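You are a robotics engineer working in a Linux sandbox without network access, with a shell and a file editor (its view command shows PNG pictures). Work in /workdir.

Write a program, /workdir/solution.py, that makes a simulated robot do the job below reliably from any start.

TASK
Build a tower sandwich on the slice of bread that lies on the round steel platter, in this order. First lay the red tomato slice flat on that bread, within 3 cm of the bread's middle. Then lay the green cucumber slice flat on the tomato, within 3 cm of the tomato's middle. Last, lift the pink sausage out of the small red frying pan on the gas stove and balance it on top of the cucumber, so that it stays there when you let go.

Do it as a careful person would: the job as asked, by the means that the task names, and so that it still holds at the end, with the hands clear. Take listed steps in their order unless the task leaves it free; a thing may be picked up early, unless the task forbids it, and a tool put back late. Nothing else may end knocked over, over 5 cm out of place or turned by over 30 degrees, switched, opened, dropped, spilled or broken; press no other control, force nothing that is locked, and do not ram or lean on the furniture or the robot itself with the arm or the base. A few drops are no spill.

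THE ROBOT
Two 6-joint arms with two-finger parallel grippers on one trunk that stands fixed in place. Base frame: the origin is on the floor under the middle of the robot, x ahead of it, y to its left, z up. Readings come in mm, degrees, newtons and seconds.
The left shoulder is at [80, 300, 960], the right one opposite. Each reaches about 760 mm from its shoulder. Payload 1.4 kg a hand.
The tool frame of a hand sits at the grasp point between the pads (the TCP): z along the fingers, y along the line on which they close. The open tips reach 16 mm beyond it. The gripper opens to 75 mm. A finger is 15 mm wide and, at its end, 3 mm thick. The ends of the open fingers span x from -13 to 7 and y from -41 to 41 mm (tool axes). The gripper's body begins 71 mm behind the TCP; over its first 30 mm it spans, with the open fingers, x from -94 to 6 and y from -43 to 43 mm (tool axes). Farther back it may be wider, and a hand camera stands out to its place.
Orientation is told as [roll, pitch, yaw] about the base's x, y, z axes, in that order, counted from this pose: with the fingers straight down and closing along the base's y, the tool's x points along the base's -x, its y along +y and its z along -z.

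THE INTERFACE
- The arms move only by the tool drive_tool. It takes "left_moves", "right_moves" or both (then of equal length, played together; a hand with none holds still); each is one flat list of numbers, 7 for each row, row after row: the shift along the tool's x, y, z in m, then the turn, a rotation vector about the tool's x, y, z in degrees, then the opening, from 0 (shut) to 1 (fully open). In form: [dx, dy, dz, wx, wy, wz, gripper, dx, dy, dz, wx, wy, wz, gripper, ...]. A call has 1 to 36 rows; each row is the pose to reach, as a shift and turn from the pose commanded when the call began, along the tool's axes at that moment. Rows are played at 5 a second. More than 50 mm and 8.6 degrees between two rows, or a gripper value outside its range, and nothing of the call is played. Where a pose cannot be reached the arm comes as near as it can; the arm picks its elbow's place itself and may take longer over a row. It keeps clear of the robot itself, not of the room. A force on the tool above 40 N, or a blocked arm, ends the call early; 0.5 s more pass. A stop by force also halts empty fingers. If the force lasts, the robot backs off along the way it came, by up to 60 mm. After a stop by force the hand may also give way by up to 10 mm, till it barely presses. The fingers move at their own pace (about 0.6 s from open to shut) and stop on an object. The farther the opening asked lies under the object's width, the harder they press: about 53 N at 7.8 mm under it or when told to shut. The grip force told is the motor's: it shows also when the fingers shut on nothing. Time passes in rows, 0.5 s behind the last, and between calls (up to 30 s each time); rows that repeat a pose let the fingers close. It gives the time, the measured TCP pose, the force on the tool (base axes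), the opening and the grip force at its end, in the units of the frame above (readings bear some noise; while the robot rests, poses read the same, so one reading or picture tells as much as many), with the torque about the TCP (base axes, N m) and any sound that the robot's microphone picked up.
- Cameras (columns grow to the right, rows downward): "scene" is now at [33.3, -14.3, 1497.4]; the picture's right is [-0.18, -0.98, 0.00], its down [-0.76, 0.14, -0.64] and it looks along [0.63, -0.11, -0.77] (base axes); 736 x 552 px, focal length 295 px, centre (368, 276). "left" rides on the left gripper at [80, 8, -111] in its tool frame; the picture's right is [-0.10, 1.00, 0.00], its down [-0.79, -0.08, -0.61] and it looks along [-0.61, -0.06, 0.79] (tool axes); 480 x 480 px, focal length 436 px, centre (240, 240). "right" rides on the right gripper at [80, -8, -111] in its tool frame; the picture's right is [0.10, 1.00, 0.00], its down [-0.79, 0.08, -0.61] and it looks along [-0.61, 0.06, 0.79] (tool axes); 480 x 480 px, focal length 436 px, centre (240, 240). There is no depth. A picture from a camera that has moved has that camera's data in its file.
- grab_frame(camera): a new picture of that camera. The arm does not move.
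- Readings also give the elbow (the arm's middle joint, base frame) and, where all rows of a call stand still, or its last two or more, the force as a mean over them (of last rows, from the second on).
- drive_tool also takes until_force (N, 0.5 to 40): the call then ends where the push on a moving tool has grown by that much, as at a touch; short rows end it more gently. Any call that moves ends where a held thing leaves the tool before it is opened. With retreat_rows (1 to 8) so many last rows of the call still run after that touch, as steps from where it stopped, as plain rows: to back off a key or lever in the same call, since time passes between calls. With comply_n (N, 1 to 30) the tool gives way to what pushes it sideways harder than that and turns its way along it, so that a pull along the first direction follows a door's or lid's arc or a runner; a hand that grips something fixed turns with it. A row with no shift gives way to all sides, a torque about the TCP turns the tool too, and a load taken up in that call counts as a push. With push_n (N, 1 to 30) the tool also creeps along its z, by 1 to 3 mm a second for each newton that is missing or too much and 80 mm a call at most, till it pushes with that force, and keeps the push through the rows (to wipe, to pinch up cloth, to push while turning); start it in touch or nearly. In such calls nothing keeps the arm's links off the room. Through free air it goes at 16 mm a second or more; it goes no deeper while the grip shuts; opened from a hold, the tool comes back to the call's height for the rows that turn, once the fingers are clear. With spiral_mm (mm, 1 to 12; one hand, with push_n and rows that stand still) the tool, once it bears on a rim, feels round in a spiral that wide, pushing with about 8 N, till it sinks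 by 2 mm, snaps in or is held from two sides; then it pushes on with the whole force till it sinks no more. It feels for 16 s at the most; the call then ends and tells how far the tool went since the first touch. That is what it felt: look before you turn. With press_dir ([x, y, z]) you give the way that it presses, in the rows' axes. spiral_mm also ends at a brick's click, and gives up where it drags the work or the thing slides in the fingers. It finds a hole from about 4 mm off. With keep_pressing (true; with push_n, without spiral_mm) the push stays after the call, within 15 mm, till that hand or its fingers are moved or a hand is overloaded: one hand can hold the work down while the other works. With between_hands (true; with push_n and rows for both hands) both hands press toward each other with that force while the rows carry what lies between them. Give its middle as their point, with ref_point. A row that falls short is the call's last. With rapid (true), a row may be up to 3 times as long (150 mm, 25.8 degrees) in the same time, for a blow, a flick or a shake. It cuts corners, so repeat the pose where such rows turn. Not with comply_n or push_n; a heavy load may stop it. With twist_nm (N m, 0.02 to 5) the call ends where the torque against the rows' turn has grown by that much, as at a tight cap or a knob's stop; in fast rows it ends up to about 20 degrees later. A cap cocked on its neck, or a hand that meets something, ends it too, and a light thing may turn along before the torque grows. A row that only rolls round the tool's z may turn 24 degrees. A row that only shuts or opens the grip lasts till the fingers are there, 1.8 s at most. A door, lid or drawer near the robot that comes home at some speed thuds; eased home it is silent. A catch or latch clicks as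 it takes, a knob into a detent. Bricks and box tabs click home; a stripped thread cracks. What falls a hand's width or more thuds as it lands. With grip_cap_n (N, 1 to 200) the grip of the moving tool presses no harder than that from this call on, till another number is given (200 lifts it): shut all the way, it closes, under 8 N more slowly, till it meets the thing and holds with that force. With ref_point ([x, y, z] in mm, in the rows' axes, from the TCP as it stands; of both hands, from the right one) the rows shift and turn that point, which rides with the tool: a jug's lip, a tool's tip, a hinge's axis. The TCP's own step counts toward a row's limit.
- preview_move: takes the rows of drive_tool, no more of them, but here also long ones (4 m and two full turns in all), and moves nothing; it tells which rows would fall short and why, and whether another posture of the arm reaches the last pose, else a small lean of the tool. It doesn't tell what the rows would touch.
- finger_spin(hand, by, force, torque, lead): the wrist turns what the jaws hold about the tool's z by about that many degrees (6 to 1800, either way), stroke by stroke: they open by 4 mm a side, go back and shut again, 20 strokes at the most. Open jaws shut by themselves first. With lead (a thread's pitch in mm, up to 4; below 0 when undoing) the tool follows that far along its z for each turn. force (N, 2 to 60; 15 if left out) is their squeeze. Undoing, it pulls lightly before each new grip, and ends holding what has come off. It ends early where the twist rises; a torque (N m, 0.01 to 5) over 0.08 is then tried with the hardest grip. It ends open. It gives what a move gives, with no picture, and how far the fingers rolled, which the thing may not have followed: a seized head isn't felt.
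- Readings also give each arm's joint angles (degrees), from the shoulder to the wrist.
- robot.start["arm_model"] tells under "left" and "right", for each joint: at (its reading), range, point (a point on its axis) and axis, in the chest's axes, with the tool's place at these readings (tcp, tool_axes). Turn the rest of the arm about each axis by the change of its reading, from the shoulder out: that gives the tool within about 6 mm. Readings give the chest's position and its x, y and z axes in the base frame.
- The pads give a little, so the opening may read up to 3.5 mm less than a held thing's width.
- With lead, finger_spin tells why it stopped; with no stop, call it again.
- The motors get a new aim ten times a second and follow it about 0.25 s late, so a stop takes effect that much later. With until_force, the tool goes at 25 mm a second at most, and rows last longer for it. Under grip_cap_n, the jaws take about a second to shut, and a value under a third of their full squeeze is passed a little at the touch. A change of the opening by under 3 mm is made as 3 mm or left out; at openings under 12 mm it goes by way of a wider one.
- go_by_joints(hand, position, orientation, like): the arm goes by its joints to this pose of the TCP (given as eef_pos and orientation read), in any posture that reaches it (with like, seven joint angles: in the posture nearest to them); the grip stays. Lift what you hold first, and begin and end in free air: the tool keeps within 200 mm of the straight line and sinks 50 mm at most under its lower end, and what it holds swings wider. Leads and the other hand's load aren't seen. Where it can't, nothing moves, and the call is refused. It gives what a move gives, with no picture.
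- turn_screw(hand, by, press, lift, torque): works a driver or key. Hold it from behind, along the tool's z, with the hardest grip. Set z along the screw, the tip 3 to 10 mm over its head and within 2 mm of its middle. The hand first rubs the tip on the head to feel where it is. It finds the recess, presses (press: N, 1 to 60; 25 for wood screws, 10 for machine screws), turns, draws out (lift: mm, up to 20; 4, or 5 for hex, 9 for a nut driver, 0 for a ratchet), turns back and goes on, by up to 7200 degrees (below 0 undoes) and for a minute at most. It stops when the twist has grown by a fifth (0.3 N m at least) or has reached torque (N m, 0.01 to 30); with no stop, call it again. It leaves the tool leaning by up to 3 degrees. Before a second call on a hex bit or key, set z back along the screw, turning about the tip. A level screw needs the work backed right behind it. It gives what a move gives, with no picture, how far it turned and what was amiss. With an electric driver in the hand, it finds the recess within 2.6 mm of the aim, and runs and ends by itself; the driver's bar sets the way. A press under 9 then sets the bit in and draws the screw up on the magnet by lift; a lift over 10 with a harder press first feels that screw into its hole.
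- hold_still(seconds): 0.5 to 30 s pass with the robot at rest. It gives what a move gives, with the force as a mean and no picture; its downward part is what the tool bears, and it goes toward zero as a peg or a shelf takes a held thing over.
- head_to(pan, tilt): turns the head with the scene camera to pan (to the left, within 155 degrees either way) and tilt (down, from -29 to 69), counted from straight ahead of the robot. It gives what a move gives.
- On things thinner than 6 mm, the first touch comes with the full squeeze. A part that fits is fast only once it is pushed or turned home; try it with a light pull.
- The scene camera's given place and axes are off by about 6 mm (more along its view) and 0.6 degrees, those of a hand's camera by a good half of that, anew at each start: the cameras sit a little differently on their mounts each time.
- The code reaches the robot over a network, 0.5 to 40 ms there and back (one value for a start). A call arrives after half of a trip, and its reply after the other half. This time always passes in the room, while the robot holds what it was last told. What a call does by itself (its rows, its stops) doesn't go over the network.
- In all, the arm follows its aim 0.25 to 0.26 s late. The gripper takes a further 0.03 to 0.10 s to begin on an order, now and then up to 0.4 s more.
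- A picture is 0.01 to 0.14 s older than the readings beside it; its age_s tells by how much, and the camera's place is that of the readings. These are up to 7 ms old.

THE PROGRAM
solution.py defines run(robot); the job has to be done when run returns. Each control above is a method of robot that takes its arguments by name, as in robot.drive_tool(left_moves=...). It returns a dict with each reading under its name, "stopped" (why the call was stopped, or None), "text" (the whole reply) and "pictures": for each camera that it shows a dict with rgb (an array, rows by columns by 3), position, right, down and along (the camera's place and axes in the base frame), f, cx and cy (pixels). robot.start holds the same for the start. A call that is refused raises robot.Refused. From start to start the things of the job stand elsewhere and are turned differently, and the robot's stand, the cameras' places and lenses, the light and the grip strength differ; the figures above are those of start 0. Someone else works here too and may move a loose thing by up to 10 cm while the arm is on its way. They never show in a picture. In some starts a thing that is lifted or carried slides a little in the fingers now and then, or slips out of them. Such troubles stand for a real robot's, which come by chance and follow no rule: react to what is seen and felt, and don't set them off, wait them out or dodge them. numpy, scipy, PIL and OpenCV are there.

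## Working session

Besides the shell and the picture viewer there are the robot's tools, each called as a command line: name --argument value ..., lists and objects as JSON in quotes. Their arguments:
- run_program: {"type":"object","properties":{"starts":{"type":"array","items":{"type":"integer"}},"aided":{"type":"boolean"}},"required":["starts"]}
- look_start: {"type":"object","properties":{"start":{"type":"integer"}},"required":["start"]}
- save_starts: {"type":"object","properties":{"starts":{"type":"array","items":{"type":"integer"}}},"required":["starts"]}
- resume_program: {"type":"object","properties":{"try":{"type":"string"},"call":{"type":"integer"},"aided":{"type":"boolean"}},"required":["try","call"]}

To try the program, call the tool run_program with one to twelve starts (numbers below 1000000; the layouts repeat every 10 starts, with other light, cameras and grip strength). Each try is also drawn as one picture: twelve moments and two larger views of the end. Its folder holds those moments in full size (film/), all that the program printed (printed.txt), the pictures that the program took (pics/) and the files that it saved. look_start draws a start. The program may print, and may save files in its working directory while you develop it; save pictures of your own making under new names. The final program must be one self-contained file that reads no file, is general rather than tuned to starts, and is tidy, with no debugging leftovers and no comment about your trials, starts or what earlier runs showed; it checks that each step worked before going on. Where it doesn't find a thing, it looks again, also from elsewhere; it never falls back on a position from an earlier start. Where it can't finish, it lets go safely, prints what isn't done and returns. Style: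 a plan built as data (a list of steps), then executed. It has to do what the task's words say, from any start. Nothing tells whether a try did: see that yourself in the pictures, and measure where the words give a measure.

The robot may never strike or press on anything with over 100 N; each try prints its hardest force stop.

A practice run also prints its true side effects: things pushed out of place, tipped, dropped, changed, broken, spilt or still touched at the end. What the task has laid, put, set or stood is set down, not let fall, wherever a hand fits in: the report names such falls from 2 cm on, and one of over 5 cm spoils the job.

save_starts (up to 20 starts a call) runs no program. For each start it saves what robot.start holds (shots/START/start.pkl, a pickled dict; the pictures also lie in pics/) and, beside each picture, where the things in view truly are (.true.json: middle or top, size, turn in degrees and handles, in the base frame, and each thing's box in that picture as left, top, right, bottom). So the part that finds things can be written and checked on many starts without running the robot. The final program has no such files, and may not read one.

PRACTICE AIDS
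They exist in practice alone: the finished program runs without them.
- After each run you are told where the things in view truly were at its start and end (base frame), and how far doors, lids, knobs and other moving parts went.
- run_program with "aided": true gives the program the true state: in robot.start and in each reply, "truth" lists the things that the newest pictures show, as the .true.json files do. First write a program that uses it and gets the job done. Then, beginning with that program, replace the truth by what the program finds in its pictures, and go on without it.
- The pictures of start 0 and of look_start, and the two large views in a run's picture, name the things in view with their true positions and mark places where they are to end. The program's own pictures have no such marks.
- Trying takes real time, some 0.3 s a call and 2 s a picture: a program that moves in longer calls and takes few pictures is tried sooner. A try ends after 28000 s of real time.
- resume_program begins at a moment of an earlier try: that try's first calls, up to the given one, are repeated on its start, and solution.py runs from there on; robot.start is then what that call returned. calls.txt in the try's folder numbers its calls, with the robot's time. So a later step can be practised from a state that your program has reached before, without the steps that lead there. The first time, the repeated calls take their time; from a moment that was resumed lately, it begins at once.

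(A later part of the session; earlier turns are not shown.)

```bash
cd /workdir/dev; cat p3_arm.py p4_kitchen.py
```

```text
# ---------------------------------------------------------------- the arms

FINGERS_DOWN = np.diag([-1.0, 1.0, -1.0])
FULL_OPENING, FINGER_STEP = 75.0, 3.2
LEAST_GRIP, FIRM_GRIP = 0.55, 2.2
HAND_CAMERA = np.array([80.0, 0.0, -111.0])


def make_poses(places, yaw, tilt, lean):
    angles = np.stack(np.broadcast_arrays(yaw, tilt, lean), axis=-1)
    return np.concatenate(np.broadcast_arrays(places, angles), axis=-1).astype(float)


def tool_axes(poses):
    """The tool's axes, as columns, at the given pose(s)."""
    angles = poses[..., [3, 5, 4]] * [1, 1, -1]
    return Rotation.from_euler("ZXY", angles, degrees=True).as_matrix() @ FINGERS_DOWN


def on_hand(poses, points):
    """Where these tool-frame points are at the given pose(s)."""
    return poses[..., None, :3] + points @ np.swapaxes(tool_axes(poses), -1, -2)


def shifted(poses, shift):
    return np.concatenate([poses[..., :3] + shift, poses[..., 3:]], axis=-1)


def raised(poses, rise, back=0.0):
    """Poses lifted in the plane of the pads; a tilted hand draws back by the share `back`."""
    yaw, tilt, lean = np.moveaxis(poses[..., 3:, None], -2, 0)
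    way = (UP + np.tan(np.radians(lean)) * heading(yaw[..., 0] - 90)
           - back * np.sin(np.radians(tilt)) * heading(yaw[..., 0]))
    return shifted(poses, rise * way)


def finger_corners(opening, side):
    """Tool-frame corners of one finger: its tip's two first, then those of its root."""
    inner = opening / 2
    return np.array([[7, inner + 2, 16], [-8, inner + 2, 16], [6, inner + 27, -60], [-90, inner + 27, -60],
                     [6, inner, -60], [-90, inner, -60]]) * [1, side, 1]


def hand_shape(opening):
    """Balls (x, y, z, radius in the tool frame) that outline the right hand and its camera."""
    edges = [((0, -4, -140, 8), (87, -9, -120, 8)), ((-44, 0, -125, 35), (-44, 0, -195, 45))]
    for side in (-1, 1):
        front, rear, front_root, rear_root = np.c_[finger_corners(opening, side)[:4], np.zeros(4)]
        edges += [(front, front_root), (rear, rear_root), (front_root, rear_root),
                  (front_root, (6, 43 * side, -100, 0)), (rear_root, (-94, 43 * side, -100, 0)),
                  ((2, 39 * side, -97, 4), (2, 0, -97, 4)), ((6, 43 * side, -100, 0), (-94, 43 * side, -100, 0))]
        edges += [((-94, 43 * side, back, 0), (-94, 0, back, 0)) for back in (-71, -100)]
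    return np.vstack([np.linspace(a, b, 7) for a, b in edges] + [(87, -9, -120, 19)])


class Linkage:
    """The arm's joints, to tell which poses it reaches."""
    JOINTS = [0, 1, 3, 4, 5, 6]
    ELBOW = 2

    def __init__(self, start, side):
        model = start["arm_model"][side]
        chest, axes = np.array(start["chest position"]), np.array(start["chest axes"])
        self.rest, self.limits, pivots, hinges = (np.array(model[key])[self.JOINTS]
                                                  for key in ("at", "range", "point", "axis"))
        self.pivots = chest + pivots @ axes
        self.hinges = hinges @ axes / np.linalg.norm(hinges, axis=1, keepdims=True)
        self.tcp = chest + np.array(model["tcp"]) @ axes
        self.tool = Rotation.from_matrix((np.array(model["tool_axes"]) @ axes).T).as_matrix()
        self.base = self.pivots[0] * [1, 1, 0]

    def forward(self, angles):
        """The TCP, the tool's axes and the Jacobian for each row of joint angles."""
        turn, shift = np.tile(np.eye(3), (len(angles), 1, 1)), np.zeros((len(angles), 3))
        pivots, hinges = [], []
        for pivot, hinge, change in zip(self.pivots, self.hinges, np.radians(angles - self.rest).T):
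            pivots.append(turn @ pivot + shift)
            hinges.append(turn @ hinge)
            turn = turn @ Rotation.from_rotvec(change[:, None] * hinge).as_matrix()
            shift = pivots[-1] - turn @ pivot
        tcp = turn @ self.tcp + shift
        jacobian = np.concatenate([np.cross(hinges, tcp - np.array(pivots)), 200 * np.array(hinges)], axis=2)
        return tcp, turn @ self.tool, jacobian.transpose(1, 2, 0)

    def reaches(self, poses, spare):
        """Which poses are reached with `spare` degrees left in each joint and a bent elbow."""
        low, high = self.limits[:, 0] + spare, self.limits[:, 1] - spare
        low[self.ELBOW] = 15 + 3.5 * spare
        angles = np.tile(self.rest, (len(poses), 1))
        angles[:, 0] += self.hinges[0, 2] * (bearing(poses[:, :3] - self.base) - bearing(self.tcp - self.base))
        wanted = tool_axes(poses)
        for _ in range(16):
            tcp, tool, jacobian = self.forward(angles)
            twist = Rotation.from_matrix(wanted @ tool.transpose(0, 2, 1)).as_rotvec()
            error = np.c_[poses[:, :3] - tcp, 200 * twist]
            transposed = jacobian.transpose(0, 2, 1)
            step = np.linalg.solve(transposed @ jacobian + 100 * np.eye(6), transposed @ error[..., None])[..., 0]
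            step /= np.maximum(1, 2.5 * np.abs(step).max(axis=1, keepdims=True))
            angles = np.clip(angles + np.degrees(step), low, high)
        return np.linalg.norm(error, axis=1) < 1


class Arm:
    """Drives one arm. `aim` is the pose last commanded, `pose` the one last measured.

    `make_way` is called when the robot tells that the other arm is in the way.
    """

    def __init__(self, robot, side, make_way=lambda: None):
        self.robot, self.side, self.make_way = robot, side, make_way
        self.linkage = Linkage(robot.start, side)
        self.base = self.linkage.base
        self.read(robot.start)
        self.aim, self.opening = self.pose, FULL_OPENING

    def read(self, reply):
        turn = Rotation.from_euler("xyz", reply[f"{self.side}_orientation"], degrees=True)
        yaw, lean, pitch = turn.as_euler("ZXY", degrees=True)
        self.pose = np.array([*reply[f"{self.side}_eef_pos"], yaw, -pitch, lean])
        self.width, self.squeeze = reply[f"{self.side}_width"], reply[f"{self.side}_gripper_force"]

    def azimuth(self, places):
        return bearing(places[..., :3] - self.base)

    def drive(self, *path, stride=30.0, rest=0, restarts=3):
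        """Moves the aim through these poses, and rests there for `rest` rows.

        A soft thing that gives between the fingers may be reported lost; while they feel it, the move goes on.
        """
        poses = [self.aim]
        for pose in path:
            change = np.abs(pose - poses[-1])
            rows = max(np.linalg.norm(change[:3]) / stride, change[3:].sum() / 8, 1)
            poses += list(np.linspace(poses[-1], pose, int(np.ceil(rows)) + 1)[1:])
        poses = np.array(poses[1:] + poses[-1:] * rest)
        for batch in np.array_split(poses, int(np.ceil(len(poses) / 36))):
            axes = tool_axes(self.aim)
            rows = np.c_[(batch[:, :3] - self.aim[:3]) @ axes / 1000,
                         Rotation.from_matrix(axes.T @ tool_axes(batch)).as_rotvec(degrees=True),
                         np.full(len(batch), self.opening / FULL_OPENING)]
            reply = self.robot.drive_tool(**{f"{self.side}_moves": rows.ravel().tolist()})
            self.read(reply)
            self.aim = batch[-1]
            if reply["stopped"] or "out of reach" in reply["text"]:
                self.aim = self.pose
            if "left the tool" in (reply["stopped"] or "") and self.squeeze >= LEAST_GRIP and restarts:
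                reached = np.linalg.norm(poses - self.pose, axis=1).argmin()
                return self.drive(*poses[reached:], stride=stride, restarts=restarts - 1)
            if reply["stopped"]:
                raise Trouble(reply["stopped"].split(";")[0])
            if "other arm" in reply["text"]:
                self.make_way()

    def set_opening(self, opening, rest=2):
        """Moves the fingers alone; a call that is stopped is repeated."""
        aim, self.opening = self.aim, float(np.clip(opening, 0, FULL_OPENING))
        for _ in range(2):
            with suppress(Trouble):
                return self.drive(aim, rest=rest)

    def pinch(self, kind):
        """Closes the fingers on a soft thing, only as far as it takes to hold it; tells if they do."""
        for steps in (3, 2, 1, 0):
            self.set_opening(kind.pinched + steps * FINGER_STEP)
            if self.squeeze > FIRM_GRIP:
                break
        return any(self.holds() for _ in range(2)) and self.width < kind.pinched + 2 * FINGER_STEP

    def holds(self):
        """Whether the fingers feel something between them; if several readings deny it, they close a step more."""
        for closing in (0, 0, 0, FINGER_STEP):
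            if self.squeeze < LEAST_GRIP:
                self.set_opening(self.opening - closing)
        return self.squeeze >= LEAST_GRIP and self.width > FINGER_STEP

    def descend(self, pose, beyond=0.0):
        """Lowers the hand in small steps to this pose, or up to `beyond` past it; tells if it was stopped.

        A stopped hand is left resting lightly on what it met. The farther the arm is stretched,
        the longer the hand may stick even in free air.
        """
        self.drive(self.aim + raised(pose, np.clip(self.pose[2] - pose[2], 5, 16)) - self.pose)
        lowest, patience = pose[2] - beyond, 3 + apart(pose, self.base) / 62
        trail = [(self.aim[2], self.pose[2])]
        while self.pose[2] > lowest + 0.7 and len(trail) < 30:
            drift = raised(pose, self.pose[2] - pose[2]) - self.pose
            steering = 0.6 if self.pose[2] > pose[2] + 5 or not beyond else 0.2
            step = np.clip(self.pose[2] - lowest, 1.5, 3.0)
            self.drive(raised(self.aim + steering * drift * [1, 1, 0, 0, 0, 0], -step))
            trail.append((self.aim[2], self.pose[2]))
            earlier = np.array([entry for entry in trail if entry[0] > self.aim[2] + patience - 0.5])
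            lag = self.pose[2] - self.aim[2]
            if len(earlier) and self.pose[2] > earlier[:, 1].min() - 2 and lag > patience / 2:
                free_lag = np.clip(np.median(earlier[:, 1] - earlier[:, 0]), 2.5, lag)
                self.drive(raised(self.aim, lag - free_lag + 0.5))
                return True
        return False

    def touch_down(self, pose):
        """Sets the fingertips lightly on the hard surface near this pose."""
        if not self.descend(pose, beyond=24):
            raise Trouble("the fingers met nothing where they should have touched down")

    def ease_down(self, pose):
        """Lowers the hand to this pose in free air; it backs off if it meets anything."""
        if self.descend(pose):
            self.drive(raised(self.aim, 5))

    def drawn_in(self, azimuth, tilt=0.0):
        """Pose(s) near the arm's foot and high above the worktop."""
        return make_poses(self.base + 235 * heading(azimuth) + UP * 1020, azimuth, tilt, 0.0)

    def swing(self, azimuth, tilt=0.0):
        """Turns the drawn-in arm to this azimuth."""
        self.drive(*self.drawn_in(np.linspace(self.azimuth(self.aim), azimuth, 10)[1:], tilt), rest=1)

# ---------------------------------------------------------------- the room to move in

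@dataclass
class Obstacle:
    """All that lies within `radius` of a level line, or of a ring round it, between two heights.

    Its place may be off by `doubt`, which counts for less the nearer the hand has to go.
    """
    start: np.ndarray
    end: np.ndarray
    top: float
    radius: float = 0.0
    ring: float = 0.0
    bottom: float = 0.0
    doubt: float = 0.0

    def distance(self, points):
        line, offset = (self.end - self.start)[:2], points[..., :2] - self.start[:2]
        along = np.clip(offset @ line / max(line @ line, 1), 0, 1)
        beside = np.abs(np.linalg.norm(offset - along[..., None] * line, axis=-1) - self.ring) - self.radius
        above = np.maximum(points[..., 2] - self.top, self.bottom - points[..., 2])
        gap = np.hypot(beside.clip(0), above.clip(0)) + np.maximum(beside, above).clip(max=0)
        return gap - np.clip(0.6 * gap, 0, self.doubt)


def outline_of(seen):
    kind = seen.kind
    half = (kind.core[0] - kind.core[1]) * heading(seen.yaw)
    return Obstacle(seen.middle - half, seen.middle + half, seen.top, kind.radius + 1.2 * kind.core[1])


class Kitchen:
    """What has been seen where, and how much room it leaves the arm."""

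    def __init__(self, base):
        self.base = base
        self.things = {}
        self.misses, self.vacated = [], []
        self.platter = self.pan = self.stove = self.lookout = None
        self.handle_yaw, self.pan_doubt = 180.0, 0.0

    def in_pan(self, place):
        return self.pan is not None and apart(place, self.pan) < PAN_RADIUS

    def on_stove(self, place):
        return self.stove is not None and place[0] > self.stove[0] - 138 and -330 < place[1] - self.stove[1] < 150

    def on_platter(self, place):
        return self.platter is not None and apart(place, self.platter) < PLATTER_RADIUS

    def lies_near(self, kind, place, radius):
        """Whether a part of the thing is known to lie within `radius` of this place."""
        return kind in self.things and outline_of(self.things[kind]).distance(place * [1, 1, 0]) < radius

    def free_spot(self):
        """The roomiest of the places on the board that a thing has been taken from."""
        if not self.vacated:
            raise Trouble("no free spot is known")
        return max(self.vacated, key=lambda spot: min(apart(spot, seen.middle) for seen in self.things.values()))

    def note(self, view, seen):
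        """Takes the hand camera's sighting of a known thing; a small correction holds for its neighbours, too."""
        last = self.things[seen.kind].middle
        shift = (seen.middle - last) * [1, 1, 0]
        correction = shift * (np.linalg.norm(shift) < 45)
        if seen.kind is BREAD:
            self.platter = self.platter + shift
        elif self.in_pan(last):
            near, rim = self.pan + correction, seen.foot + PAN_RIM - PAN_FLOOR
            pan, contrast = view.find_rim(near, rim, PAN_RADIUS, 24)
            pan = pan if contrast > 0.2 else np.append(near[:2], rim)
            # The fingertips' height is off by about half as much as that of a view from farther back.
            excess = UP * (seen.foot - PAN_FLOOR) / 2
            self.pan, self.pan_doubt, seen = pan - excess, 0.0, replace(seen, middle=seen.middle - excess)
        elif not self.on_platter(last):
            if self.pan_doubt:
                self.pan = self.pan + correction
            if JUG in self.things:
                self.things[JUG].middle += correction
        self.things[seen.kind] = seen

    def candidates(self, view, kind, foot, height_slack, **options):
        """Sightings before the arm, or near where the thing was; those that came to nothing come last."""
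        place, within = (self.things[kind].middle, 140) if kind in self.things else (self.base + [380, 0, 0], 480)
        guess = np.append(place[:2], foot + kind.height / 2)
        found = view.find(kind, guess, (np.inf, height_slack), within, **options)
        return sorted((seen for seen in found if seen.middle[0] > self.base[0] + 90), key=lambda seen: -seen.merit
                      + 0.25 * sum(kind is missed.kind and apart(seen.middle, missed.middle) < 25
                                   for missed in self.misses))

    def recognise(self, view, kind, height_slack):
        """Finds a thing anywhere in the view, and notes the platter or pan that it lies on."""
        if kind is BREAD:
            for seen in self.candidates(view, kind, BREAD_TOP - kind.height, height_slack,
                                        cover=lying_on(kind), least=0.75):
                platter, contrast = view.find_rim(seen.middle, PLATTER_RIM, PLATTER_RADIUS, 40)
                if contrast > 0.12:
                    self.platter = platter
                    return seen
            return None
        if kind is SAUSAGE:
            for seen in self.candidates(view, kind, PAN_FLOOR, height_slack):
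                pan, contrast = view.find_rim(seen.middle, PAN_RIM, PAN_RADIUS, 64)
                handle_yaw, redness = view.find_handle(pan)
                if contrast > 0.15 and redness > 0.6:
                    self.pan, self.handle_yaw, self.pan_doubt = pan, handle_yaw, DISTANT_VIEW_DOUBT
                    self.stove = pan if self.stove is None else self.stove
                    return seen
            if self.pan is None:
                return None
        for seen in self.candidates(view, kind, BOARD_TOP - 7, height_slack, cover=lying_on(kind), least=0.3):
            if kind is JUG:
                return seen
            seen = self.settled(view, seen)
            if seen.match >= (0.5 if self.on_platter(seen.middle) else 0.7):
                return seen
        return None

    def settled(self, view, seen):
        """Slides a sighting along its line of sight onto the first raised support that this meets."""
        for foot, holds in ((PAN_FLOOR, self.in_pan), (STOVE_TOP, self.on_stove), (BREAD_TOP, self.on_platter)):
            slid = view.at_height(seen, foot + seen.kind.height / 2)
            if holds(slid.middle):
                return slid
        return seen

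    def obstacles(self, ignoring):
        """The arms' own feet, the watching hand, the kitchenware, and the food but for `ignoring`."""
        platter, pan, found = self.platter, self.pan, []
        for foot in (self.base, self.base * [1, -1, 1]):
            found += [Obstacle(foot, foot, 1010, 70), Obstacle(foot + [0, -60, 0], foot + [0, 60, 0], 865, 112)]
        if self.lookout is not None:
            tip, wrist = on_hand(self.lookout, np.array([[0, 0, 0], [0, 0, -260]]))
            found.append(Obstacle(tip, wrist, np.inf, 60, bottom=tip[2] - 35))
        if platter is not None:
            found.append(Obstacle(platter, platter, PLATTER_RIM, ring=PLATTER_RADIUS))
        if pan is not None:
            found.append(Obstacle(pan, pan, pan[2], 3, ring=PAN_RADIUS - 3))
            for start, rise in ((PAN_RADIUS + 10, 4), (PAN_RADIUS + 55, 13), (PAN_RADIUS + 80, 21)):
                ends = pan + np.outer([start, HANDLE_END], heading(self.handle_yaw))
                found.append(Obstacle(*ends, pan[2] + rise, 12, bottom=pan[2] - 20, doubt=self.pan_doubt))
            for start, end, top in (((-138, 150), (-138, -330), STOVE_TOP), ((-123, 154), (-123, 700), GRILL_TOP),
                                    ((-123, 154), (200, 154), GRILL_TOP), ((-50, 165), (-50, 700), BACK_ROW_TOP),
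                                    ((-123, -330), (-123, -800), BACK_ROW_TOP)):
                found.append(Obstacle(self.stove[:2] + start, self.stove[:2] + end, top))
            found.append(Obstacle(self.stove + [20, 0, 0], self.stove + [20, -200, 0], STOVE_TOP, 145))
        for kind, seen in self.things.items():
            if kind is JUG:
                found.append(Obstacle(seen.middle, seen.middle, JUG_TOP, JUG_RADIUS))
            elif kind not in ignoring:
                found.append(outline_of(seen))
        return found

    def clearance(self, poses, balls, ignoring=(), floor=WORKTOP):
        """The least room round these tool-frame balls at each pose."""
        points = on_hand(poses, balls[:, :3])
        gaps = [obstacle.distance(points) for obstacle in self.obstacles(ignoring)] + [points[..., 2] - floor]
        return (np.min(gaps, axis=0) - balls[:, 3]).min(axis=-1)

    def sight_room(self, cameras, seen):
        """By how much the lines from each camera to the ends of the thing miss the kitchenware."""
        ends = seen.middle + np.outer([-1, 1], seen.kind.half_length * heading(seen.yaw))
        lines = np.linspace(ends, cameras[:, None], 50)[2:]
        return np.min([obstacle.distance(lines) for obstacle in self.obstacles(FOOD)], axis=(0, 1, 3))
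```

```bash
cd /workdir/dev; cat p5_cook.py; cat harness.py; cat build.sh mkf.sh faults.py
```

```text
# ---------------------------------------------------------------- planning the hand's poses

def pinch_point(tilt):
    """The spot between the fingertips, in the tool frame, that belongs over a thing's middle."""
    return np.stack(np.broadcast_arrays(np.minimum(tilt / 6, 6.0), 0.0, 16.0), axis=-1)


def opening_for(kind):
    return min(kind.width + 28, FULL_OPENING)


def hovering(poses, kind):
    """Poses just clear of the thing, from which the fingers go down round it."""
    return raised(poses, 28 + kind.height, back=0.6)


def lowest_tip(poses, opening):
    """Height of the lowest corner of the fingertips."""
    tips = np.vstack([finger_corners(opening, side)[:2] for side in (-1, 1)])
    return on_hand(poses, tips)[..., 2].min(axis=-1)


def on_surface(place, height, yaw, tilt, lean, opening):
    """Poses with the pinch point over this place and the lower fingertip at this height."""
    poses = make_poses(place, yaw, tilt, lean)
    poses = shifted(poses, -(tool_axes(poses) @ pinch_point(poses[:, 4])[..., None])[..., 0])
    return raised(poses, height - lowest_tip(poses, opening)[:, None])


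def looking_at(place, yaw, tilt, lean, slant, distance):
    """Poses whose camera has this place `distance` away, `slant` degrees off the fingers' direction."""
    sight = HAND_CAMERA + distance[:, None] * heading(slant + 90)[..., [0, 2, 1]]
    poses = make_poses(place, yaw, tilt, lean)
    return shifted(poses, -(tool_axes(poses) @ sight[..., None])[..., 0])


class Planner:
    """Chooses poses and paths that the arm reaches and that keep clear of the kitchen."""

    def __init__(self, arm, kitchen):
        self.arm, self.kitchen = arm, kitchen

    def ranked(self, poses, cost, kind, opening, foot):
        """Indices of the workable poses for a thing that rests at the height `foot`, the best first."""
        kitchen, shape = self.kitchen, hand_shape(opening)
        room = np.minimum(kitchen.clearance(poses, shape, FOOD, floor=0),
                          kitchen.clearance(poses, shape[shape[:, 3] > 0], FOOD, floor=BOARD_TOP))
        indices = np.flatnonzero(room > 4)
        beneath = [other for other, seen in kitchen.things.items() if other is kind or seen.top < foot + 5]
        cost = cost + 2 * (18 - np.minimum(room, kitchen.clearance(poses, shape, beneath, floor=0))).clip(0)
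        if len(indices):
            both = np.vstack([poses[indices], hovering(poses[indices], kind)])
            easy, fair, possible = (self.arm.linkage.reaches(both, spare).reshape(2, -1).all(axis=0)
                                    for spare in (6, 4, 2))
            cost[indices] += 8 * ~easy + 16 * ~fair
            indices = indices[possible]
        return indices[np.argsort(cost[indices])]

    def grip(self, seen, goal, shunned=(), like=None):
        """A pose for taking the thing, such that the hand can lay it at `goal` as it lay.

        It is turned other than the grips in `shunned` where it can be, and much as `like` if given.
        """
        kind, natural = seen.kind, self.arm.azimuth(seen.middle)
        yaws, tilts, leans, shorts = natural + np.arange(-90, 91, 10), np.arange(0, 46, 3), [0], [0]
        if kind.rolls:
            askew = np.add.outer([-180, 0, 180], [-45, -32, -20, -10, -5, 0, 5, 10, 20, 32, 45]).ravel()
            yaws = natural + wrap(seen.yaw - natural, 180) + askew
            yaws = yaws[np.abs(yaws - natural) < 110]
            tilts, leans, shorts = np.arange(0, 64, 3), [-16, -8, 0, 8, 16], [-4, 3, 10]
        yaw, tilt, lean, short = grid(yaws, tilts, leans, shorts)
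        poses = on_surface(seen.middle - short[:, None] * heading(yaw), seen.foot, yaw, tilt, lean, opening_for(kind))
        cost = (tilt + 0.05 * lean ** 2 + 0.12 * np.abs(yaw - natural) + 0.2 * (short + 4) ** 2
                + 0.04 * kind.rolls * wrap(yaw - seen.yaw, 180) ** 2)
        if like is not None:
            cost += np.abs(poses[:, 3:] - like[3:]) @ [1.0, 1.5, 1.0]
        for earlier in shunned:
            cost += 30 * (np.abs(wrap(yaw - earlier[3], 180)) < 35) * (not kind.rolls)
        hopeless = set()
        for pose in poses[self.ranked(poses, cost, kind, opening_for(kind), seen.foot)]:
            if tuple(pose[4:]) not in hopeless:
                with suppress(Trouble):
                    self.lay(kind, goal + 25 * heading(self.arm.azimuth(goal)), pose)
                    return pose
                hopeless.add(tuple(pose[4:]))
        raise Trouble(f"the hand has no way to take the {kind.name} where it lies")

    def lay(self, kind, goal, grip, leeway=0):
        """A pose for setting a thing down on `goal`, tilted at most `leeway` more than its `grip`."""
        turn, extra = grid(np.arange(-72, 73, 6), np.arange(0, leeway + 1, 3))
        poses = on_surface(goal, goal[2], self.arm.azimuth(goal) + turn, grip[4] + extra, grip[5], kind.width)
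        order = self.ranked(poses, 0.4 * np.abs(turn) + 10 * extra, kind, kind.width + 20, goal[2])
        if not len(order):
            raise Trouble(f"the hand has no way to lay the {kind.name} down")
        return poses[order[0]]

    def viewpoint(self, seen, yaw, balls):
        """A pose, turned by about this yaw, from which the hand camera sees the thing well."""
        turn, tilt, slant, distance = grid(np.arange(-60, 61, 20), np.arange(0, 46, 5), [17, 22, 27],
                                           np.arange(210, 430, 30))
        poses = looking_at(seen.middle, yaw + turn, tilt, 0.0, slant, distance)
        cameras = on_hand(poses, HAND_CAMERA[None])[:, 0]
        outline = (seen.middle - cameras)[:, None] + seen.kind.half_length * heading(np.arange(0, 360, 45))
        outline = outline @ tool_axes(poses)
        fit = ((np.degrees(np.arctan2(-outline[..., 0], outline[..., 2])).min(axis=1) > 11.5)
               & (tilt + slant < 62) & (self.kitchen.clearance(poses, balls) > 18))
        if fit.any():
            fit[fit] = self.arm.linkage.reaches(poses[fit], 4)
        if not fit.any():
            raise Trouble(f"the hand camera has no view of the {seen.kind.name}")
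        cost = (distance + 3 * np.abs(tilt - 8) + 2 * np.abs(turn) - 2 * slant
                + 60 * (5 - self.kitchen.sight_room(cameras, seen)).clip(0))
        return poses[fit][cost[fit].argmin()]

    def side_view(self, place):
        """A pose from which the left hand's camera sees this place from low down on its left."""
        yaw, distance = grid([-65, -75, -55, -85, -45, -95], np.array([355, 335, 380, 315]))
        poses = looking_at(place, yaw, 41.0, 0.0, 21.0, distance)
        fit = self.arm.linkage.reaches(poses, 3) & (self.kitchen.clearance(poses, hand_shape(FULL_OPENING)) > 20)
        if not fit.any():
            raise Trouble("the left hand has no view of the sandwich")
        return poses[fit][0]

    def path(self, goal, balls):
        """A low way round the arm's foot to this pose, rising over whatever stands between."""
        arm, start = self.arm, self.arm.pose
        count = int(max(np.linalg.norm(goal[:3] - start[:3]) / 20, np.abs(goal[3:] - start[3:]).sum() / 6)) + 3
        share = np.linspace(0, 1, count)
        poses = np.linspace(start, goal, count)
        outward = heading(np.linspace(arm.azimuth(start), arm.azimuth(goal), count))
        radius = np.linspace(apart(start, arm.base), apart(goal, arm.base), count)
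        ends = self.kitchen.clearance(np.array([start, goal]), balls) - 2
        margin = np.minimum(25, np.minimum(ends[0] + 6 * np.arange(count), ends[1] + 6 * np.arange(count)[::-1]))
        rises = np.arange(0, 220, 7.0)
        bulge = np.minimum(1, 4 * np.minimum(share, 1 - share))
        slopes = 18 * np.abs(np.subtract.outer(np.arange(count), np.arange(count)))
        options = []
        for pull in (0, 25, 50, 80, 120, 180, -40, -80):
            poses[:, :2] = (arm.base + (radius - pull * bulge)[:, None] * outward)[:, :2]
            lifted = shifted(np.repeat(poses[:, None], len(rises), axis=1), rises[:, None] * UP)
            clear = self.kitchen.clearance(lifted.reshape(-1, 6), balls).reshape(count, -1) >= margin[:, None]
            rise = (rises[clear.argmax(axis=1)] - slopes).max(axis=1)
            path = shifted(poses, rise[:, None] * UP)
            if (self.kitchen.clearance(path, balls) >= margin - 3).all() and arm.linkage.reaches(path[1:-1], 1).all():
                toward_edge = max(0, min(start[0], goal[0]) - 25 - path[:, 0].min())
                options.append((rise.max() + 0.25 * abs(pull) + 2 * toward_edge, path))
                if rise.max() < 15:
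                    break
        if not options:
            raise Trouble("the arm has no clear way to its goal")
        return [*min(options, key=lambda option: option[0])[1], goal]


# ---------------------------------------------------------------- doing the job

def offset(view, upper, lower):
    """The way from the middle of the lower thing to that of the upper, taking this one to rest on it."""
    return view.at_height(upper, lower.top + upper.kind.height / 2).middle - lower.middle


@dataclass
class Load:
    """What the hand holds, how it was taken, and where its middle is in the tool frame."""
    kind: Kind
    grip: np.ndarray
    middle: np.ndarray

    def seen_at(self, pose):
        """Where the load should be when the hand has this pose."""
        return Sighting(self.kind, on_hand(pose, self.middle[None])[0], pose[3], spread=np.eye(3) * 5.0 ** 2)


class Cook:
    """The right hand does the work; the left one lends its camera for a view from the side."""
    HEAD_POSES = ((-18, 52), (-40, 60), (5, 45))
    SEARCH_AZIMUTHS = (-35, 0, 35)
    SECOND_LOOKS = (0, 30, -30)
    PARKED_RIGHT, PARKED_LEFT = -88, 68

    def __init__(self, robot):
        self.robot = robot
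        self.arm, self.left_arm = Arm(robot, "right", make_way=self.move_left_hand), Arm(robot, "left")
        self.kitchen = Kitchen(self.arm.base)
        self.planner, self.left_planner = Planner(self.arm, self.kitchen), Planner(self.left_arm, self.kitchen)
        self.things = self.kitchen.things
        self.load = self.watched = None
        self.done, self.offsets = set(), {}
        self.failed_grips = []

    # ---- moving

    def outline(self):
        """Balls round the hand and what it holds."""
        if self.load is None:
            return hand_shape(self.arm.width)
        kind, grip = self.load.kind, self.load.grip
        surface = Rotation.from_rotvec(UP * np.radians(grip[3])).apply(kind.surface()[::5])
        held = self.load.middle + surface @ tool_axes(grip)
        return np.vstack([hand_shape(self.arm.width), np.c_[held, np.zeros(len(held))]])

    def travel(self, goal):
        lag = self.arm.aim - self.arm.pose
        path = self.planner.path(goal, self.outline())
        shares = np.linspace(1, 0, len(path))
        self.arm.drive(*[pose + share * lag for pose, share in zip(path, shares)][1:], rest=1)
        self.check_load()

    def park(self):
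        """Takes the working hand up and out of the head camera's view."""
        arm = self.arm
        if arm.pose[2] < 990 or apart(arm.pose, arm.base) > 300:
            self.travel(arm.drawn_in(np.clip(arm.azimuth(arm.pose), -40, 30)))
        if abs(arm.azimuth(arm.aim) - self.PARKED_RIGHT) > 1:
            arm.swing(self.PARKED_RIGHT)

    def move_left_hand(self, place=None):
        """Puts the left hand's camera on this place or, without one, parks that hand; failing that, it stays."""
        arm, planner = self.left_arm, self.left_planner
        self.kitchen.lookout = None
        with suppress(Trouble):
            goal = arm.drawn_in(self.PARKED_LEFT) if place is None else planner.side_view(place)
            arm.drive(*planner.path(goal, hand_shape(FULL_OPENING))[1:], rest=1)
            self.watched = place
        self.kitchen.lookout = arm.pose

    def check_load(self):
        if self.load and not self.arm.holds():
            raise Trouble(f"the {self.load.kind.name} slipped out of the hand")

    # ---- looking

    def picture(self, camera):
        return View(self.robot.grab_frame(camera=camera)["pictures"][camera])

    def view_from(self, arm):
        view = self.picture(arm.side)
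        for side in (-1, 1):
            view.hidden |= view.shadow_of(on_hand(arm.pose, finger_corners(arm.width, side)))
        return view

    def view_of(self, kind, yaw):
        """Brings the working hand's camera near a thing and takes a picture."""
        self.travel(self.planner.viewpoint(self.things[kind], yaw, self.outline()))
        return self.view_from(self.arm)

    def search_views(self):
        """Views of the worktop with their slack in height: from the head, then from the hand, then near the bread."""
        for pan, tilt in self.HEAD_POSES:
            self.robot.head_to(pan=pan, tilt=tilt)
            yield self.picture("scene"), 3
        self.move_left_hand()
        for azimuth in self.SEARCH_AZIMUTHS:
            self.arm.swing(azimuth, tilt=8.0)
            yield self.view_from(self.arm), 15
        if BREAD in self.things and self.kitchen.pan is not None:
            for turn in (-40, 40):
                yield self.view_of(BREAD, self.arm.azimuth(self.things[BREAD].middle) + turn), 40

    def survey(self, step):
        """Looks from one place after another till all that the step needs is found."""
        wanted = [kind for kind in (*FOOD, JUG) if not (self.is_stacked(kind) and kind in self.things)]
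        needed = {BREAD, step.thing, step.base}
        if self.kitchen.pan is None:
            # The arm has to keep clear of the pan's handle, and the pan is known by the sausage in it.
            needed.add(SAUSAGE)
        self.park()
        for view, height_slack in self.search_views():
            for kind in list(wanted):
                seen = self.kitchen.recognise(view, kind, height_slack)
                if seen:
                    self.things[kind] = seen
                    wanted.remove(kind)
            if needed.issubset(self.things):
                return self.park()
        raise Trouble("not found: " + ", ".join(kind.name for kind in needed.difference(self.things)))

    def is_stacked(self, kind):
        return kind is BREAD or any(step.thing is kind for step in self.done)

    def look_for(self, view, kind, slack, within):
        """The best sighting of a thing near where it was last seen; one far from there has to be a clear one."""
        guess = self.things[kind].middle.copy()
        if self.is_stacked(kind):
            guess[2] = stack_height(kind) - kind.height / 2
        found = view.find(kind, guess, slack, within, lying_on(kind))
        return next((seen for seen in found if seen.match > 0.7 or apart(seen.middle, guess) < 50), None)

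    def sight(self, view, kind, slack, within):
        """Looks for a thing with the working hand's camera, and notes where it is now."""
        seen = self.look_for(view, kind, slack, within)
        if seen:
            self.kitchen.note(view, seen)
        return seen
< truncated lines 294-357 >
...from(arm), kind, (15, 30), 30):
                raise Trouble(f"the {kind.name} is no longer under the hand")
        seen = self.things[kind]
        grip = self.planner.grip(seen, goal, like=grip)
        if np.abs(hovering(grip, kind) - arm.pose).max() > 12:
            self.travel(hovering(grip, kind))
        beneath = [other for other in FOOD[:FOOD.index(kind)] if self.kitchen.lies_near(other, seen.middle, 1)]
        if BREAD in beneath:
            foot = BREAD_TOP + sum(layer.height for layer in beneath[1:])
            arm.ease_down(raised(grip, foot + 2 - seen.foot))
        else:
            arm.touch_down(grip)
            if self.kitchen.on_platter(grip):
                # The platter's side slopes, so fingers that are nearly shut get further down.
                arm.set_opening(kind.width + 8)
                arm.touch_down(grip)
            arm.drive(raised(arm.aim, (kind.pinched - arm.width) / 2 * abs(np.sin(np.radians(grip[5])))))
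        if not arm.pinch(kind):
            raise Trouble(f"the fingers did not close on the {kind.name}")
        middle = np.append(seen.middle[:2], lowest_tip(arm.pose, arm.width) + kind.height / 2)
        self.load = Load(kind, arm.pose, (middle - arm.pose[:3]) @ tool_axes(arm.pose) * [1, 0, 1])
        if not (self.kitchen.on_stove(middle) or self.kitchen.on_platter(middle)):
            self.kitchen.vacated.append(middle - UP * kind.height / 2)
        del self.things[kind]
        self.failed_grips.clear()
        self.lift(kind)
        self.check_load()

    def lift(self, kind):
        """Rises from a surface to where the hand may travel."""
        low = self.arm.aim
        self.arm.drive(raised(low, 22), raised(hovering(low, kind), 6), stride=10, rest=1)

    def hover_over(self, base):
        """Brings the load over `base`; returns the hand's turn, a gauge, and the base as seen from the side."""
        arm, load = self.arm, self.load
        for _ in range(3):
            pose = self.planner.lay(load.kind, self.top_of(base), load.grip, leeway=6)
            pose[:2] += (self.things[base].middle - load.seen_at(pose).middle)[:2]
            self.travel(raised(pose, HOVER_GAP, back=0.3))
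            gauge, side_view = Gauge(pose[:3]), self.view_from(self.left_arm)
            from_side = self.find_layer(side_view, base, merit=0)
            self.gauge_from_side(gauge, side_view, from_side)
            self.gauge_from_above(gauge, base)
            shift = (gauge.position() - pose[:3]) * [1, 1, 0]
            self.things[base].middle = self.things[base].middle + shift
            if len(gauge.readings) == 3 and np.linalg.norm(shift) < 25:
                break
        if len(gauge.readings) == 1:
            self.lose(base)
        return pose[3:], gauge, from_side

    def gauge_from_side(self, gauge, view, base):
        held = view.find_held(self.load.seen_at(self.arm.pose), 60)
        if held and base:
            gauge.note("side", self.arm.pose, held, base)

    def gauge_from_above(self, gauge, base):
        view, expected = self.view_from(self.arm), self.load.seen_at(self.arm.pose)
        seen = self.find_layer(view, base)
        if seen:
            held = view.find_held(expected, 14) or expected
            gauge.note("above", self.arm.pose, replace(held, middle=(held.middle + expected.middle) / 2), seen)

    def check_base(self, base):
        """Makes sure that `base` has not left the layer beneath it."""
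        for step in [step for step in self.done if step.thing is base]:
            view = self.view_from(self.arm)
            upper, lower = self.find_layer(view, base), self.look_for(view, step.base, (60, 25), 130)
            if upper and lower and np.hypot(*offset(view, upper, lower)[:2]) > NUDGED_TOLERANCE:
                self.done.discard(step)
                raise Trouble(f"the {base.name} has left the {step.base.name}")

    def lay(self, step):
        """Lines the load up just over the middle of its base, and lets it go without pressing on anything."""
        base = step.base
        turn, gauge, from_side = self.hover_over(base)
        self.check_base(base)
        for _ in range(3):
            before = gauge.position()
            self.arm.ease_down(np.append(before + UP * LOOKING_GAP, turn))
            self.gauge_from_side(gauge, self.view_from(self.left_arm), from_side)
            self.gauge_from_above(gauge, base)
            if np.linalg.norm(gauge.position() - before) < 5:
                break
        # A round thing tips forward and rolls a little to the right as it is let go.
        allowance = step.thing.rolls * (3.2 * heading(turn[0] + 90) - 2 * heading(turn[0]))
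        self.set_down(np.append(gauge.position() + allowance + UP * step.gap, turn))

    def put_aside(self):
        """Sets the load down where it was taken or, if that was on the platter, on a free spot."""
        kind, pose = self.load.kind, self.load.grip
        if self.kitchen.on_platter(pose):
            pose = self.planner.lay(kind, self.kitchen.free_spot(), pose, leeway=6)
        self.travel(hovering(pose, kind))
        self.set_down(raised(pose, RETURN_GAP))

    def set_down(self, pose):
        """Lowers the load to this pose, lets go and rises."""
        arm, load = self.arm, self.load
        arm.ease_down(pose)
        self.check_load()
        self.things[load.kind], self.load = load.seen_at(arm.pose), None
        arm.set_opening(load.kind.width + 6, rest=4)
        arm.set_opening(load.kind.width + 18, rest=20 if load.kind.rolls else 2)
        self.lift(load.kind)

    def top_of(self, kind):
        return np.append(self.things[kind].middle[:2], stack_height(kind))

    def carry_out(self, step):
        self.done &= set(PLAN[:PLAN.index(step)])
        self.survey(step)
        goal = self.top_of(step.base)
        if self.watched is None or apart(self.watched, goal) > 45:
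            self.move_left_hand(goal)
        if apart(self.things[step.thing].middle, goal) < 45 and self.inspect(step, self.arm.azimuth(goal)):
            return
        for kind in lying_on(step.thing)[::-1]:
            if any(self.kitchen.lies_near(kind, place, step.thing.radius)
                   for place in (goal, self.things[step.thing].middle) if self.kitchen.on_platter(place)):
                self.pick_up(kind, self.kitchen.free_spot())
                self.put_aside()
        self.pick_up(step.thing, goal)
        self.lay(step)
        if not self.inspect(step, self.arm.pose[3]):
            raise Trouble(f"the {step.thing.name} is not in its place on the {step.base.name}")

    def let_go(self):
        """Puts back what the hand still holds, and lifts the open hand off whatever it touches."""
        arm = self.arm
        with suppress(Trouble, self.robot.Refused):
            arm.drive(arm.aim, rest=2)
            self.check_load()
            if self.load:
                return self.put_aside()
        self.load = None
        with suppress(Trouble, self.robot.Refused):
            arm.set_opening(max(arm.opening, arm.width + 18))
            room = self.kitchen.clearance(arm.pose[None], self.outline(), floor=BOARD_TOP)[0]
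            if room < 15 or self.kitchen.in_pan(arm.pose):
                arm.drive(raised(arm.aim, 30, back=0.45), stride=10)


def run(robot):
    cook = Cook(robot)
    cook.left_arm.swing(cook.PARKED_LEFT)
    for _ in range(MOST_TRIES):
        step = next((step for step in PLAN if step not in cook.done), None)
        if step is None:
            break
        try:
            cook.carry_out(step)
            print(f"The {step.thing.name} lies on the {step.base.name}.")
        except (Trouble, robot.Refused) as trouble:
            print(f"Trouble with the {step.thing.name}: {trouble}.")
            cook.let_go()
    with suppress(Trouble, robot.Refused):
        cook.park()
        cook.move_left_hand()
    for step in PLAN:
        if step not in cook.done:
            print(f"Not done: the {step.thing.name} does not lie on the {step.base.name}.")


# ======== development harness
import pickle, traceback
np.set_printoptions(suppress=True, precision=1, linewidth=200)
_run = run
import collections
LOG = []; TRUTH = collections.defaultdict(lambda: np.full(3, np.nan)); DBG = open('debug.txt', 'w')
def dbg(*a): print(*a, file=DBG, flush=True)
NAMES = {'slice of tomato': TOMATO, 'slice of cucumber': CUCUMBER, 'sausage': SAUSAGE, 'slice of bread': BREAD}
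class Spy:
    def __init__(s, r): s.r = r; s.start = r.start; s.Refused = r.Refused; s.n = 0
    def __getattr__(s, name):
        def call(**kw):
            out = getattr(s.r, name)(**kw); s.n += 1
            for t in out.get('truth') or []:
                if t['name'] in NAMES and not ('bread' in t['name'] and (t['centre'][2] > 900 or t['centre'][1] > 200)):
                    TRUTH[NAMES[t['name']]] = np.array(t['centre'])
            LOG.append(dict(out, call=name, n=s.n))
            if name == 'grab_frame': dbg(f'#{s.n} pic', kw['camera'])
            if name == 'drive_tool':
                s.last = out
                if out['stopped'] or 'reach' in out['text'] or 'short' in out['text'] or 'other arm' in out['text'] or 'sound' in out['text']: dbg(f'#{s.n} !!', out['stopped'], [l for l in out['text'].split('\n') if 'reach' in l or 'short' in l or 'other arm' in l or 'sound' in l])
            return out
        return call
def _wrap(cls, name, show):
    f = getattr(cls, name)
    def g(self, *a, **k):
        try: out = f(self, *a, **k)
        except Trouble as e: dbg(name, 'TROUBLE', e); raise
        show(self, out, *a, **k); return out
    setattr(cls, name, g)
def _seen(s): return None if s is None else f'{s.middle} y{s.yaw:.0f} m{s.match:.2f} err{s.middle - TRUTH[s.kind] if s.kind in TRUTH else ""}'
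_wrap(Arm, 'drive', lambda s, o, *a, **k: s.side == 'right' and dbg(f'  #{s.robot.n} t{s.robot.last["t"]:.0f} at', s.pose, 'lag', (s.pose - s.aim)[:3], 'w', s.width, 'F', s.robot.last['right_ft_force'], s.robot.last['right_gripper_force']))
_wrap(Kitchen, 'recognise', lambda s, o, v, kind, *a: dbg('recognise', kind.name, _seen(o)))
_wrap(Cook, 'sight', lambda s, o, v, kind, *a: dbg('sight', kind.name, _seen(o)))
_wrap(Planner, 'grip', lambda s, o, *a, **k: dbg('GRIP', o))
_wrap(Planner, 'viewpoint', lambda s, o, *a: dbg('VIEW', o))
_wrap(Planner, 'path', lambda s, o, *a: dbg('PATH', len(o), 'zmax', max(p[2] for p in o).round()))
def _gauge(s, o, cam, hand, held, base):
    B = np.array([heading(hand[3]), heading(hand[3] + 90), UP]); rest = {TOMATO: 10.5, CUCUMBER: 7, SAUSAGE: 13.5}[held.kind]
    true = hand[:3] + TRUTH[base.kind] + UP * rest - TRUTH[held.kind]
    dbg('GAUGE', held.kind.name[:3], cam, f'gap{hand[2] - true[2]:.0f} m{held.match:.1f}/{base.match:.1f}', 'this', B @ (s.readings[cam][0] - true), 'all', B @ (s.position() - true))
_wrap(Gauge, 'note', _gauge)
_wrap(Arm, 'pinch', lambda s, o, k: dbg('PINCH', k.name[:3], o, s.width, s.squeeze, 'moved', TRUTH[k] - LASTDOWN.get(k, 0)))
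LASTDOWN = {}; GA = []
def _ga(cam):
    def f(s, o, gauge, *a):
        GA.append(dict(cam=cam, n=s.robot.n, load=(s.load.kind.name, s.load.grip, s.load.middle), pose=s.arm.pose, width=s.arm.width, left=s.left_arm.pose, things={k.name: v.middle.copy() for k, v in s.things.items()}, truth={k.name: v for k, v in TRUTH.items()}, gauge=id(gauge), guess=gauge.readings['guess'][0]))
        pickle.dump(GA, open('ga.pkl', 'wb'))
    return f
_wrap(Cook, 'gauge_from_side', _ga('side')); _wrap(Cook, 'gauge_from_above', _ga('above'))
_wrap(Kitchen, 'note', lambda s, o, v, seen: s.in_pan(seen.middle) and dbg('PAN', s.pan - seen.middle))
def _down(s, o, p, *a, **k):
    LASTDOWN.update(TRUTH)
    dbg('DOWN', s.pose, 'off', (s.pose - p)[:3], f'press {o*1:.1f} tip {lowest_tip(s.pose, s.width):.1f}', {k.name[:3]: v.tolist() for k, v in TRUTH.items() if apart(v, s.pose) < 70})
_wrap(Arm, 'descend', _down)
_wrap(Cook, 'inspect', lambda s, o, st, *a: dbg('INSPECT', st.thing.name, o, {k.name[:3]: v.tolist() for k, v in TRUTH.items() if apart(v, TRUTH.get(BREAD, v)) < 130}))
_offset = offset
def offset(view, upper, lower):
    o = _offset(view, upper, lower); dbg('OFFSET', upper.kind.name[:3], f'{np.hypot(*o[:2]):.0f} true {apart(TRUTH[upper.kind], TRUTH[lower.kind]):.0f} dz {TRUTH[upper.kind][2] - TRUTH[lower.kind][2]:.0f} m {upper.match:.1f} {lower.match:.1f}'); return o
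def run(robot):
    spy = Spy(robot)
    if robot.start['t'] > 1:
        init = Kitchen.__init__
        def seeded(s, base):
            init(s, base); s.pan = s.stove = np.array([728., -328, 930]); s.handle_yaw = 174.; s.vacated.append(np.array([420., -220, 814]))
        Kitchen.__init__ = seeded
    try: _run(spy)
    except Exception: traceback.print_exc(); dbg(traceback.format_exc())
    pickle.dump([robot.start] + LOG, open('log.pkl', 'wb'))
#!/bin/sh
cd /workdir/dev
python3 - "$1" <<'P'
import sys,ast
src='\n\n\n'.join(open(p).read().strip('\n') for p in('p1_things.py','p2_vision.py','p3_arm.py','p4_kitchen.py','p5_cook.py'))+'\n'
if sys.argv[1]!='final': src+=open('harness.py').read()
ast.parse(src); open('../solution.py','w').write(src); print(src.count('\n'),'lines')
P
#!/bin/bash
cd /workdir/dev; ./build.sh; rm -f /tmp/fault_counter; python - "$1" <<'P'
import sys; open('/workdir/solution.py','a').write(open('faults.py').read().replace('@FAULTS@',sys.argv[1]))
P

# ======== fault injection (development only)
import os, re as _re
def _start_no():
    m = _re.search(r'start(\d+)', os.getcwd())
    if m: return int(m[1])
    f = '/tmp/fault_counter'; n = int(open(f).read()) if os.path.exists(f) else 0
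    open(f, 'w').write(str(n + 1)); return list(FAULTS)[n % len(FAULTS)]
FAULTS = @FAULTS@
_no = _start_no(); FAULT = list(FAULTS.get(_no, [])); print('FAULT', _no, FAULT, os.getcwd())
KK = {'tom': TOMATO, 'cuc': CUCUMBER, 'sau': SAUSAGE, 'bre': BREAD}
_travel = Cook.travel
def _ftravel(s, goal):
    for f in FAULT:
        if f[0] == 'drop' and s.load and s.load.kind is KK[f[1]]:
            FAULT.remove(f); a = s.arm; path = s.planner.path(goal, s.outline()); lag = a.aim - a.pose
            a.drive(*[p + lag for p in path[1:int(f[2] * len(path)) + 1]], rest=1)
            o = a.opening; a.set_opening(o + 16); a.set_opening(o); dbg('DROPPED', a.pose, TRUTH[KK[f[1]]])
            raise Trouble('fake: the held thing left the tool')
    return _travel(s, goal)
Cook.travel = _ftravel
_survey = Cook.survey
def _fsurvey(s, step):
    _survey(s, step)
    for f in list(FAULT):
        if f[0] == 'move' and KK[f[1]] in (step.thing, step.base):
            FAULT.remove(f); d = np.array([*f[2], 0.]); s.things[KK[f[1]]].middle = s.things[KK[f[1]]].middle + d; dbg('FAKE MOVE', f)
            if f[1] == 'bre': s.kitchen.platter = s.kitchen.platter + d
Cook.survey = _fsurvey
for f in FAULT:
    if f[0] == 'near':
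        _d = f[1]
        def _side_view(s, place):
            return looking_at(place, np.array([-65.]), 41.0, 0.0, 21.0, np.array([_d]))[0]
        Planner.side_view = _side_view
```

```bash
cd /workdir/dev; sed -n 288,362p p5_cook.py
```

```text
    def sight(self, view, kind, slack, within):
        """Looks for a thing with the working hand's camera, and notes where it is now."""
        seen = self.look_for(view, kind, slack, within)
        if seen:
            self.kitchen.note(view, seen)
        return seen

    def approach(self, kind, yaw):
        """Brings the hand camera near a thing, from one side or another, till it sees the thing."""
        for turn in self.SECOND_LOOKS:
            if self.sight(self.view_of(kind, yaw + turn), kind, (60, 60), 130):
                return
        self.lose(kind)

    def lose(self, kind):
        self.kitchen.misses.append(self.things.pop(kind))
        self.done -= {step for step in PLAN if step.thing is kind}
        raise Trouble(f"the {kind.name} is not where it was seen")

    def infer(self, view, step, lower):
        """A layer whose outline is hard to make out: it lies on `lower` as it last did, if its colour shows there."""
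        if lower and step in self.done:
            expected = replace(lower, kind=step.thing, middle=lower.middle + self.offsets[step])
            if view.shows_traces_of(expected):
                return expected
        return None

    def find_layer(self, view, kind, merit=0.75):
        """A layer of the sandwich by its own outline or, if that has less merit, by that of the layer beneath."""
        seen = self.look_for(view, kind, (60, 25), 130)
        for step in PLAN:
            if step.thing is kind and not (seen and seen.merit > merit):
                seen = self.infer(view, step, self.look_for(view, step.base, (60, 25), 130)) or seen
        return seen

    def judge(self, view, steps):
        """Notes, from the bread up, which of these steps hold; returns the layers that the view shows."""
        layers = {BREAD: self.sight(view, BREAD, (60, 15), 130)}
        for step in steps:
            upper, lower = self.sight(view, step.thing, (60, 15), 130), layers[step.base]
            if upper and lower:
                self.offsets[step] = offset(view, upper, lower)
                tolerance = NUDGED_TOLERANCE if step in self.done else step.tolerance
                lies_right = np.hypot(*self.offsets[step][:2]) <= tolerance
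                (self.done.add if lies_right else self.done.discard)(step)
            layers[step.thing] = upper or self.infer(view, step, lower)
        return layers

    def inspect(self, step, yaw):
        """Whether the step's thing is seen to lie on its base; earlier steps are checked again."""
        self.arm.set_opening(FULL_OPENING, rest=0)
        for turn in self.SECOND_LOOKS:
            layers = self.judge(self.view_of(BREAD, yaw + turn), PLAN[:PLAN.index(step) + 1])
            if layers[step.thing] and layers[step.base]:
                return step in self.done
        self.lose(step.base if layers[step.thing] else step.thing)

    # ---- taking and laying

    def pick_up(self, kind, goal):
        arm = self.arm
        arm.set_opening(opening_for(kind), rest=0)
        self.approach(kind, arm.azimuth(self.things[kind].middle))
        grip = self.planner.grip(self.things[kind], goal, self.failed_grips)
        self.failed_grips.append(grip)
        if grip[4] > STEEPEST_HOVER_VIEW:
            self.approach(kind, grip[3])
        else:
            self.travel(hovering(grip, kind))
            if not self.sight(self.view_from(arm), kind, (15, 30), 30):
                raise Trouble(f"the {kind.name} is no longer under the hand")
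        seen = self.things[kind]
        grip = self.planner.grip(seen, goal, like=grip)
        if np.abs(hovering(grip, kind) - arm.pose).max() > 12:
            self.travel(hovering(grip, kind))
```

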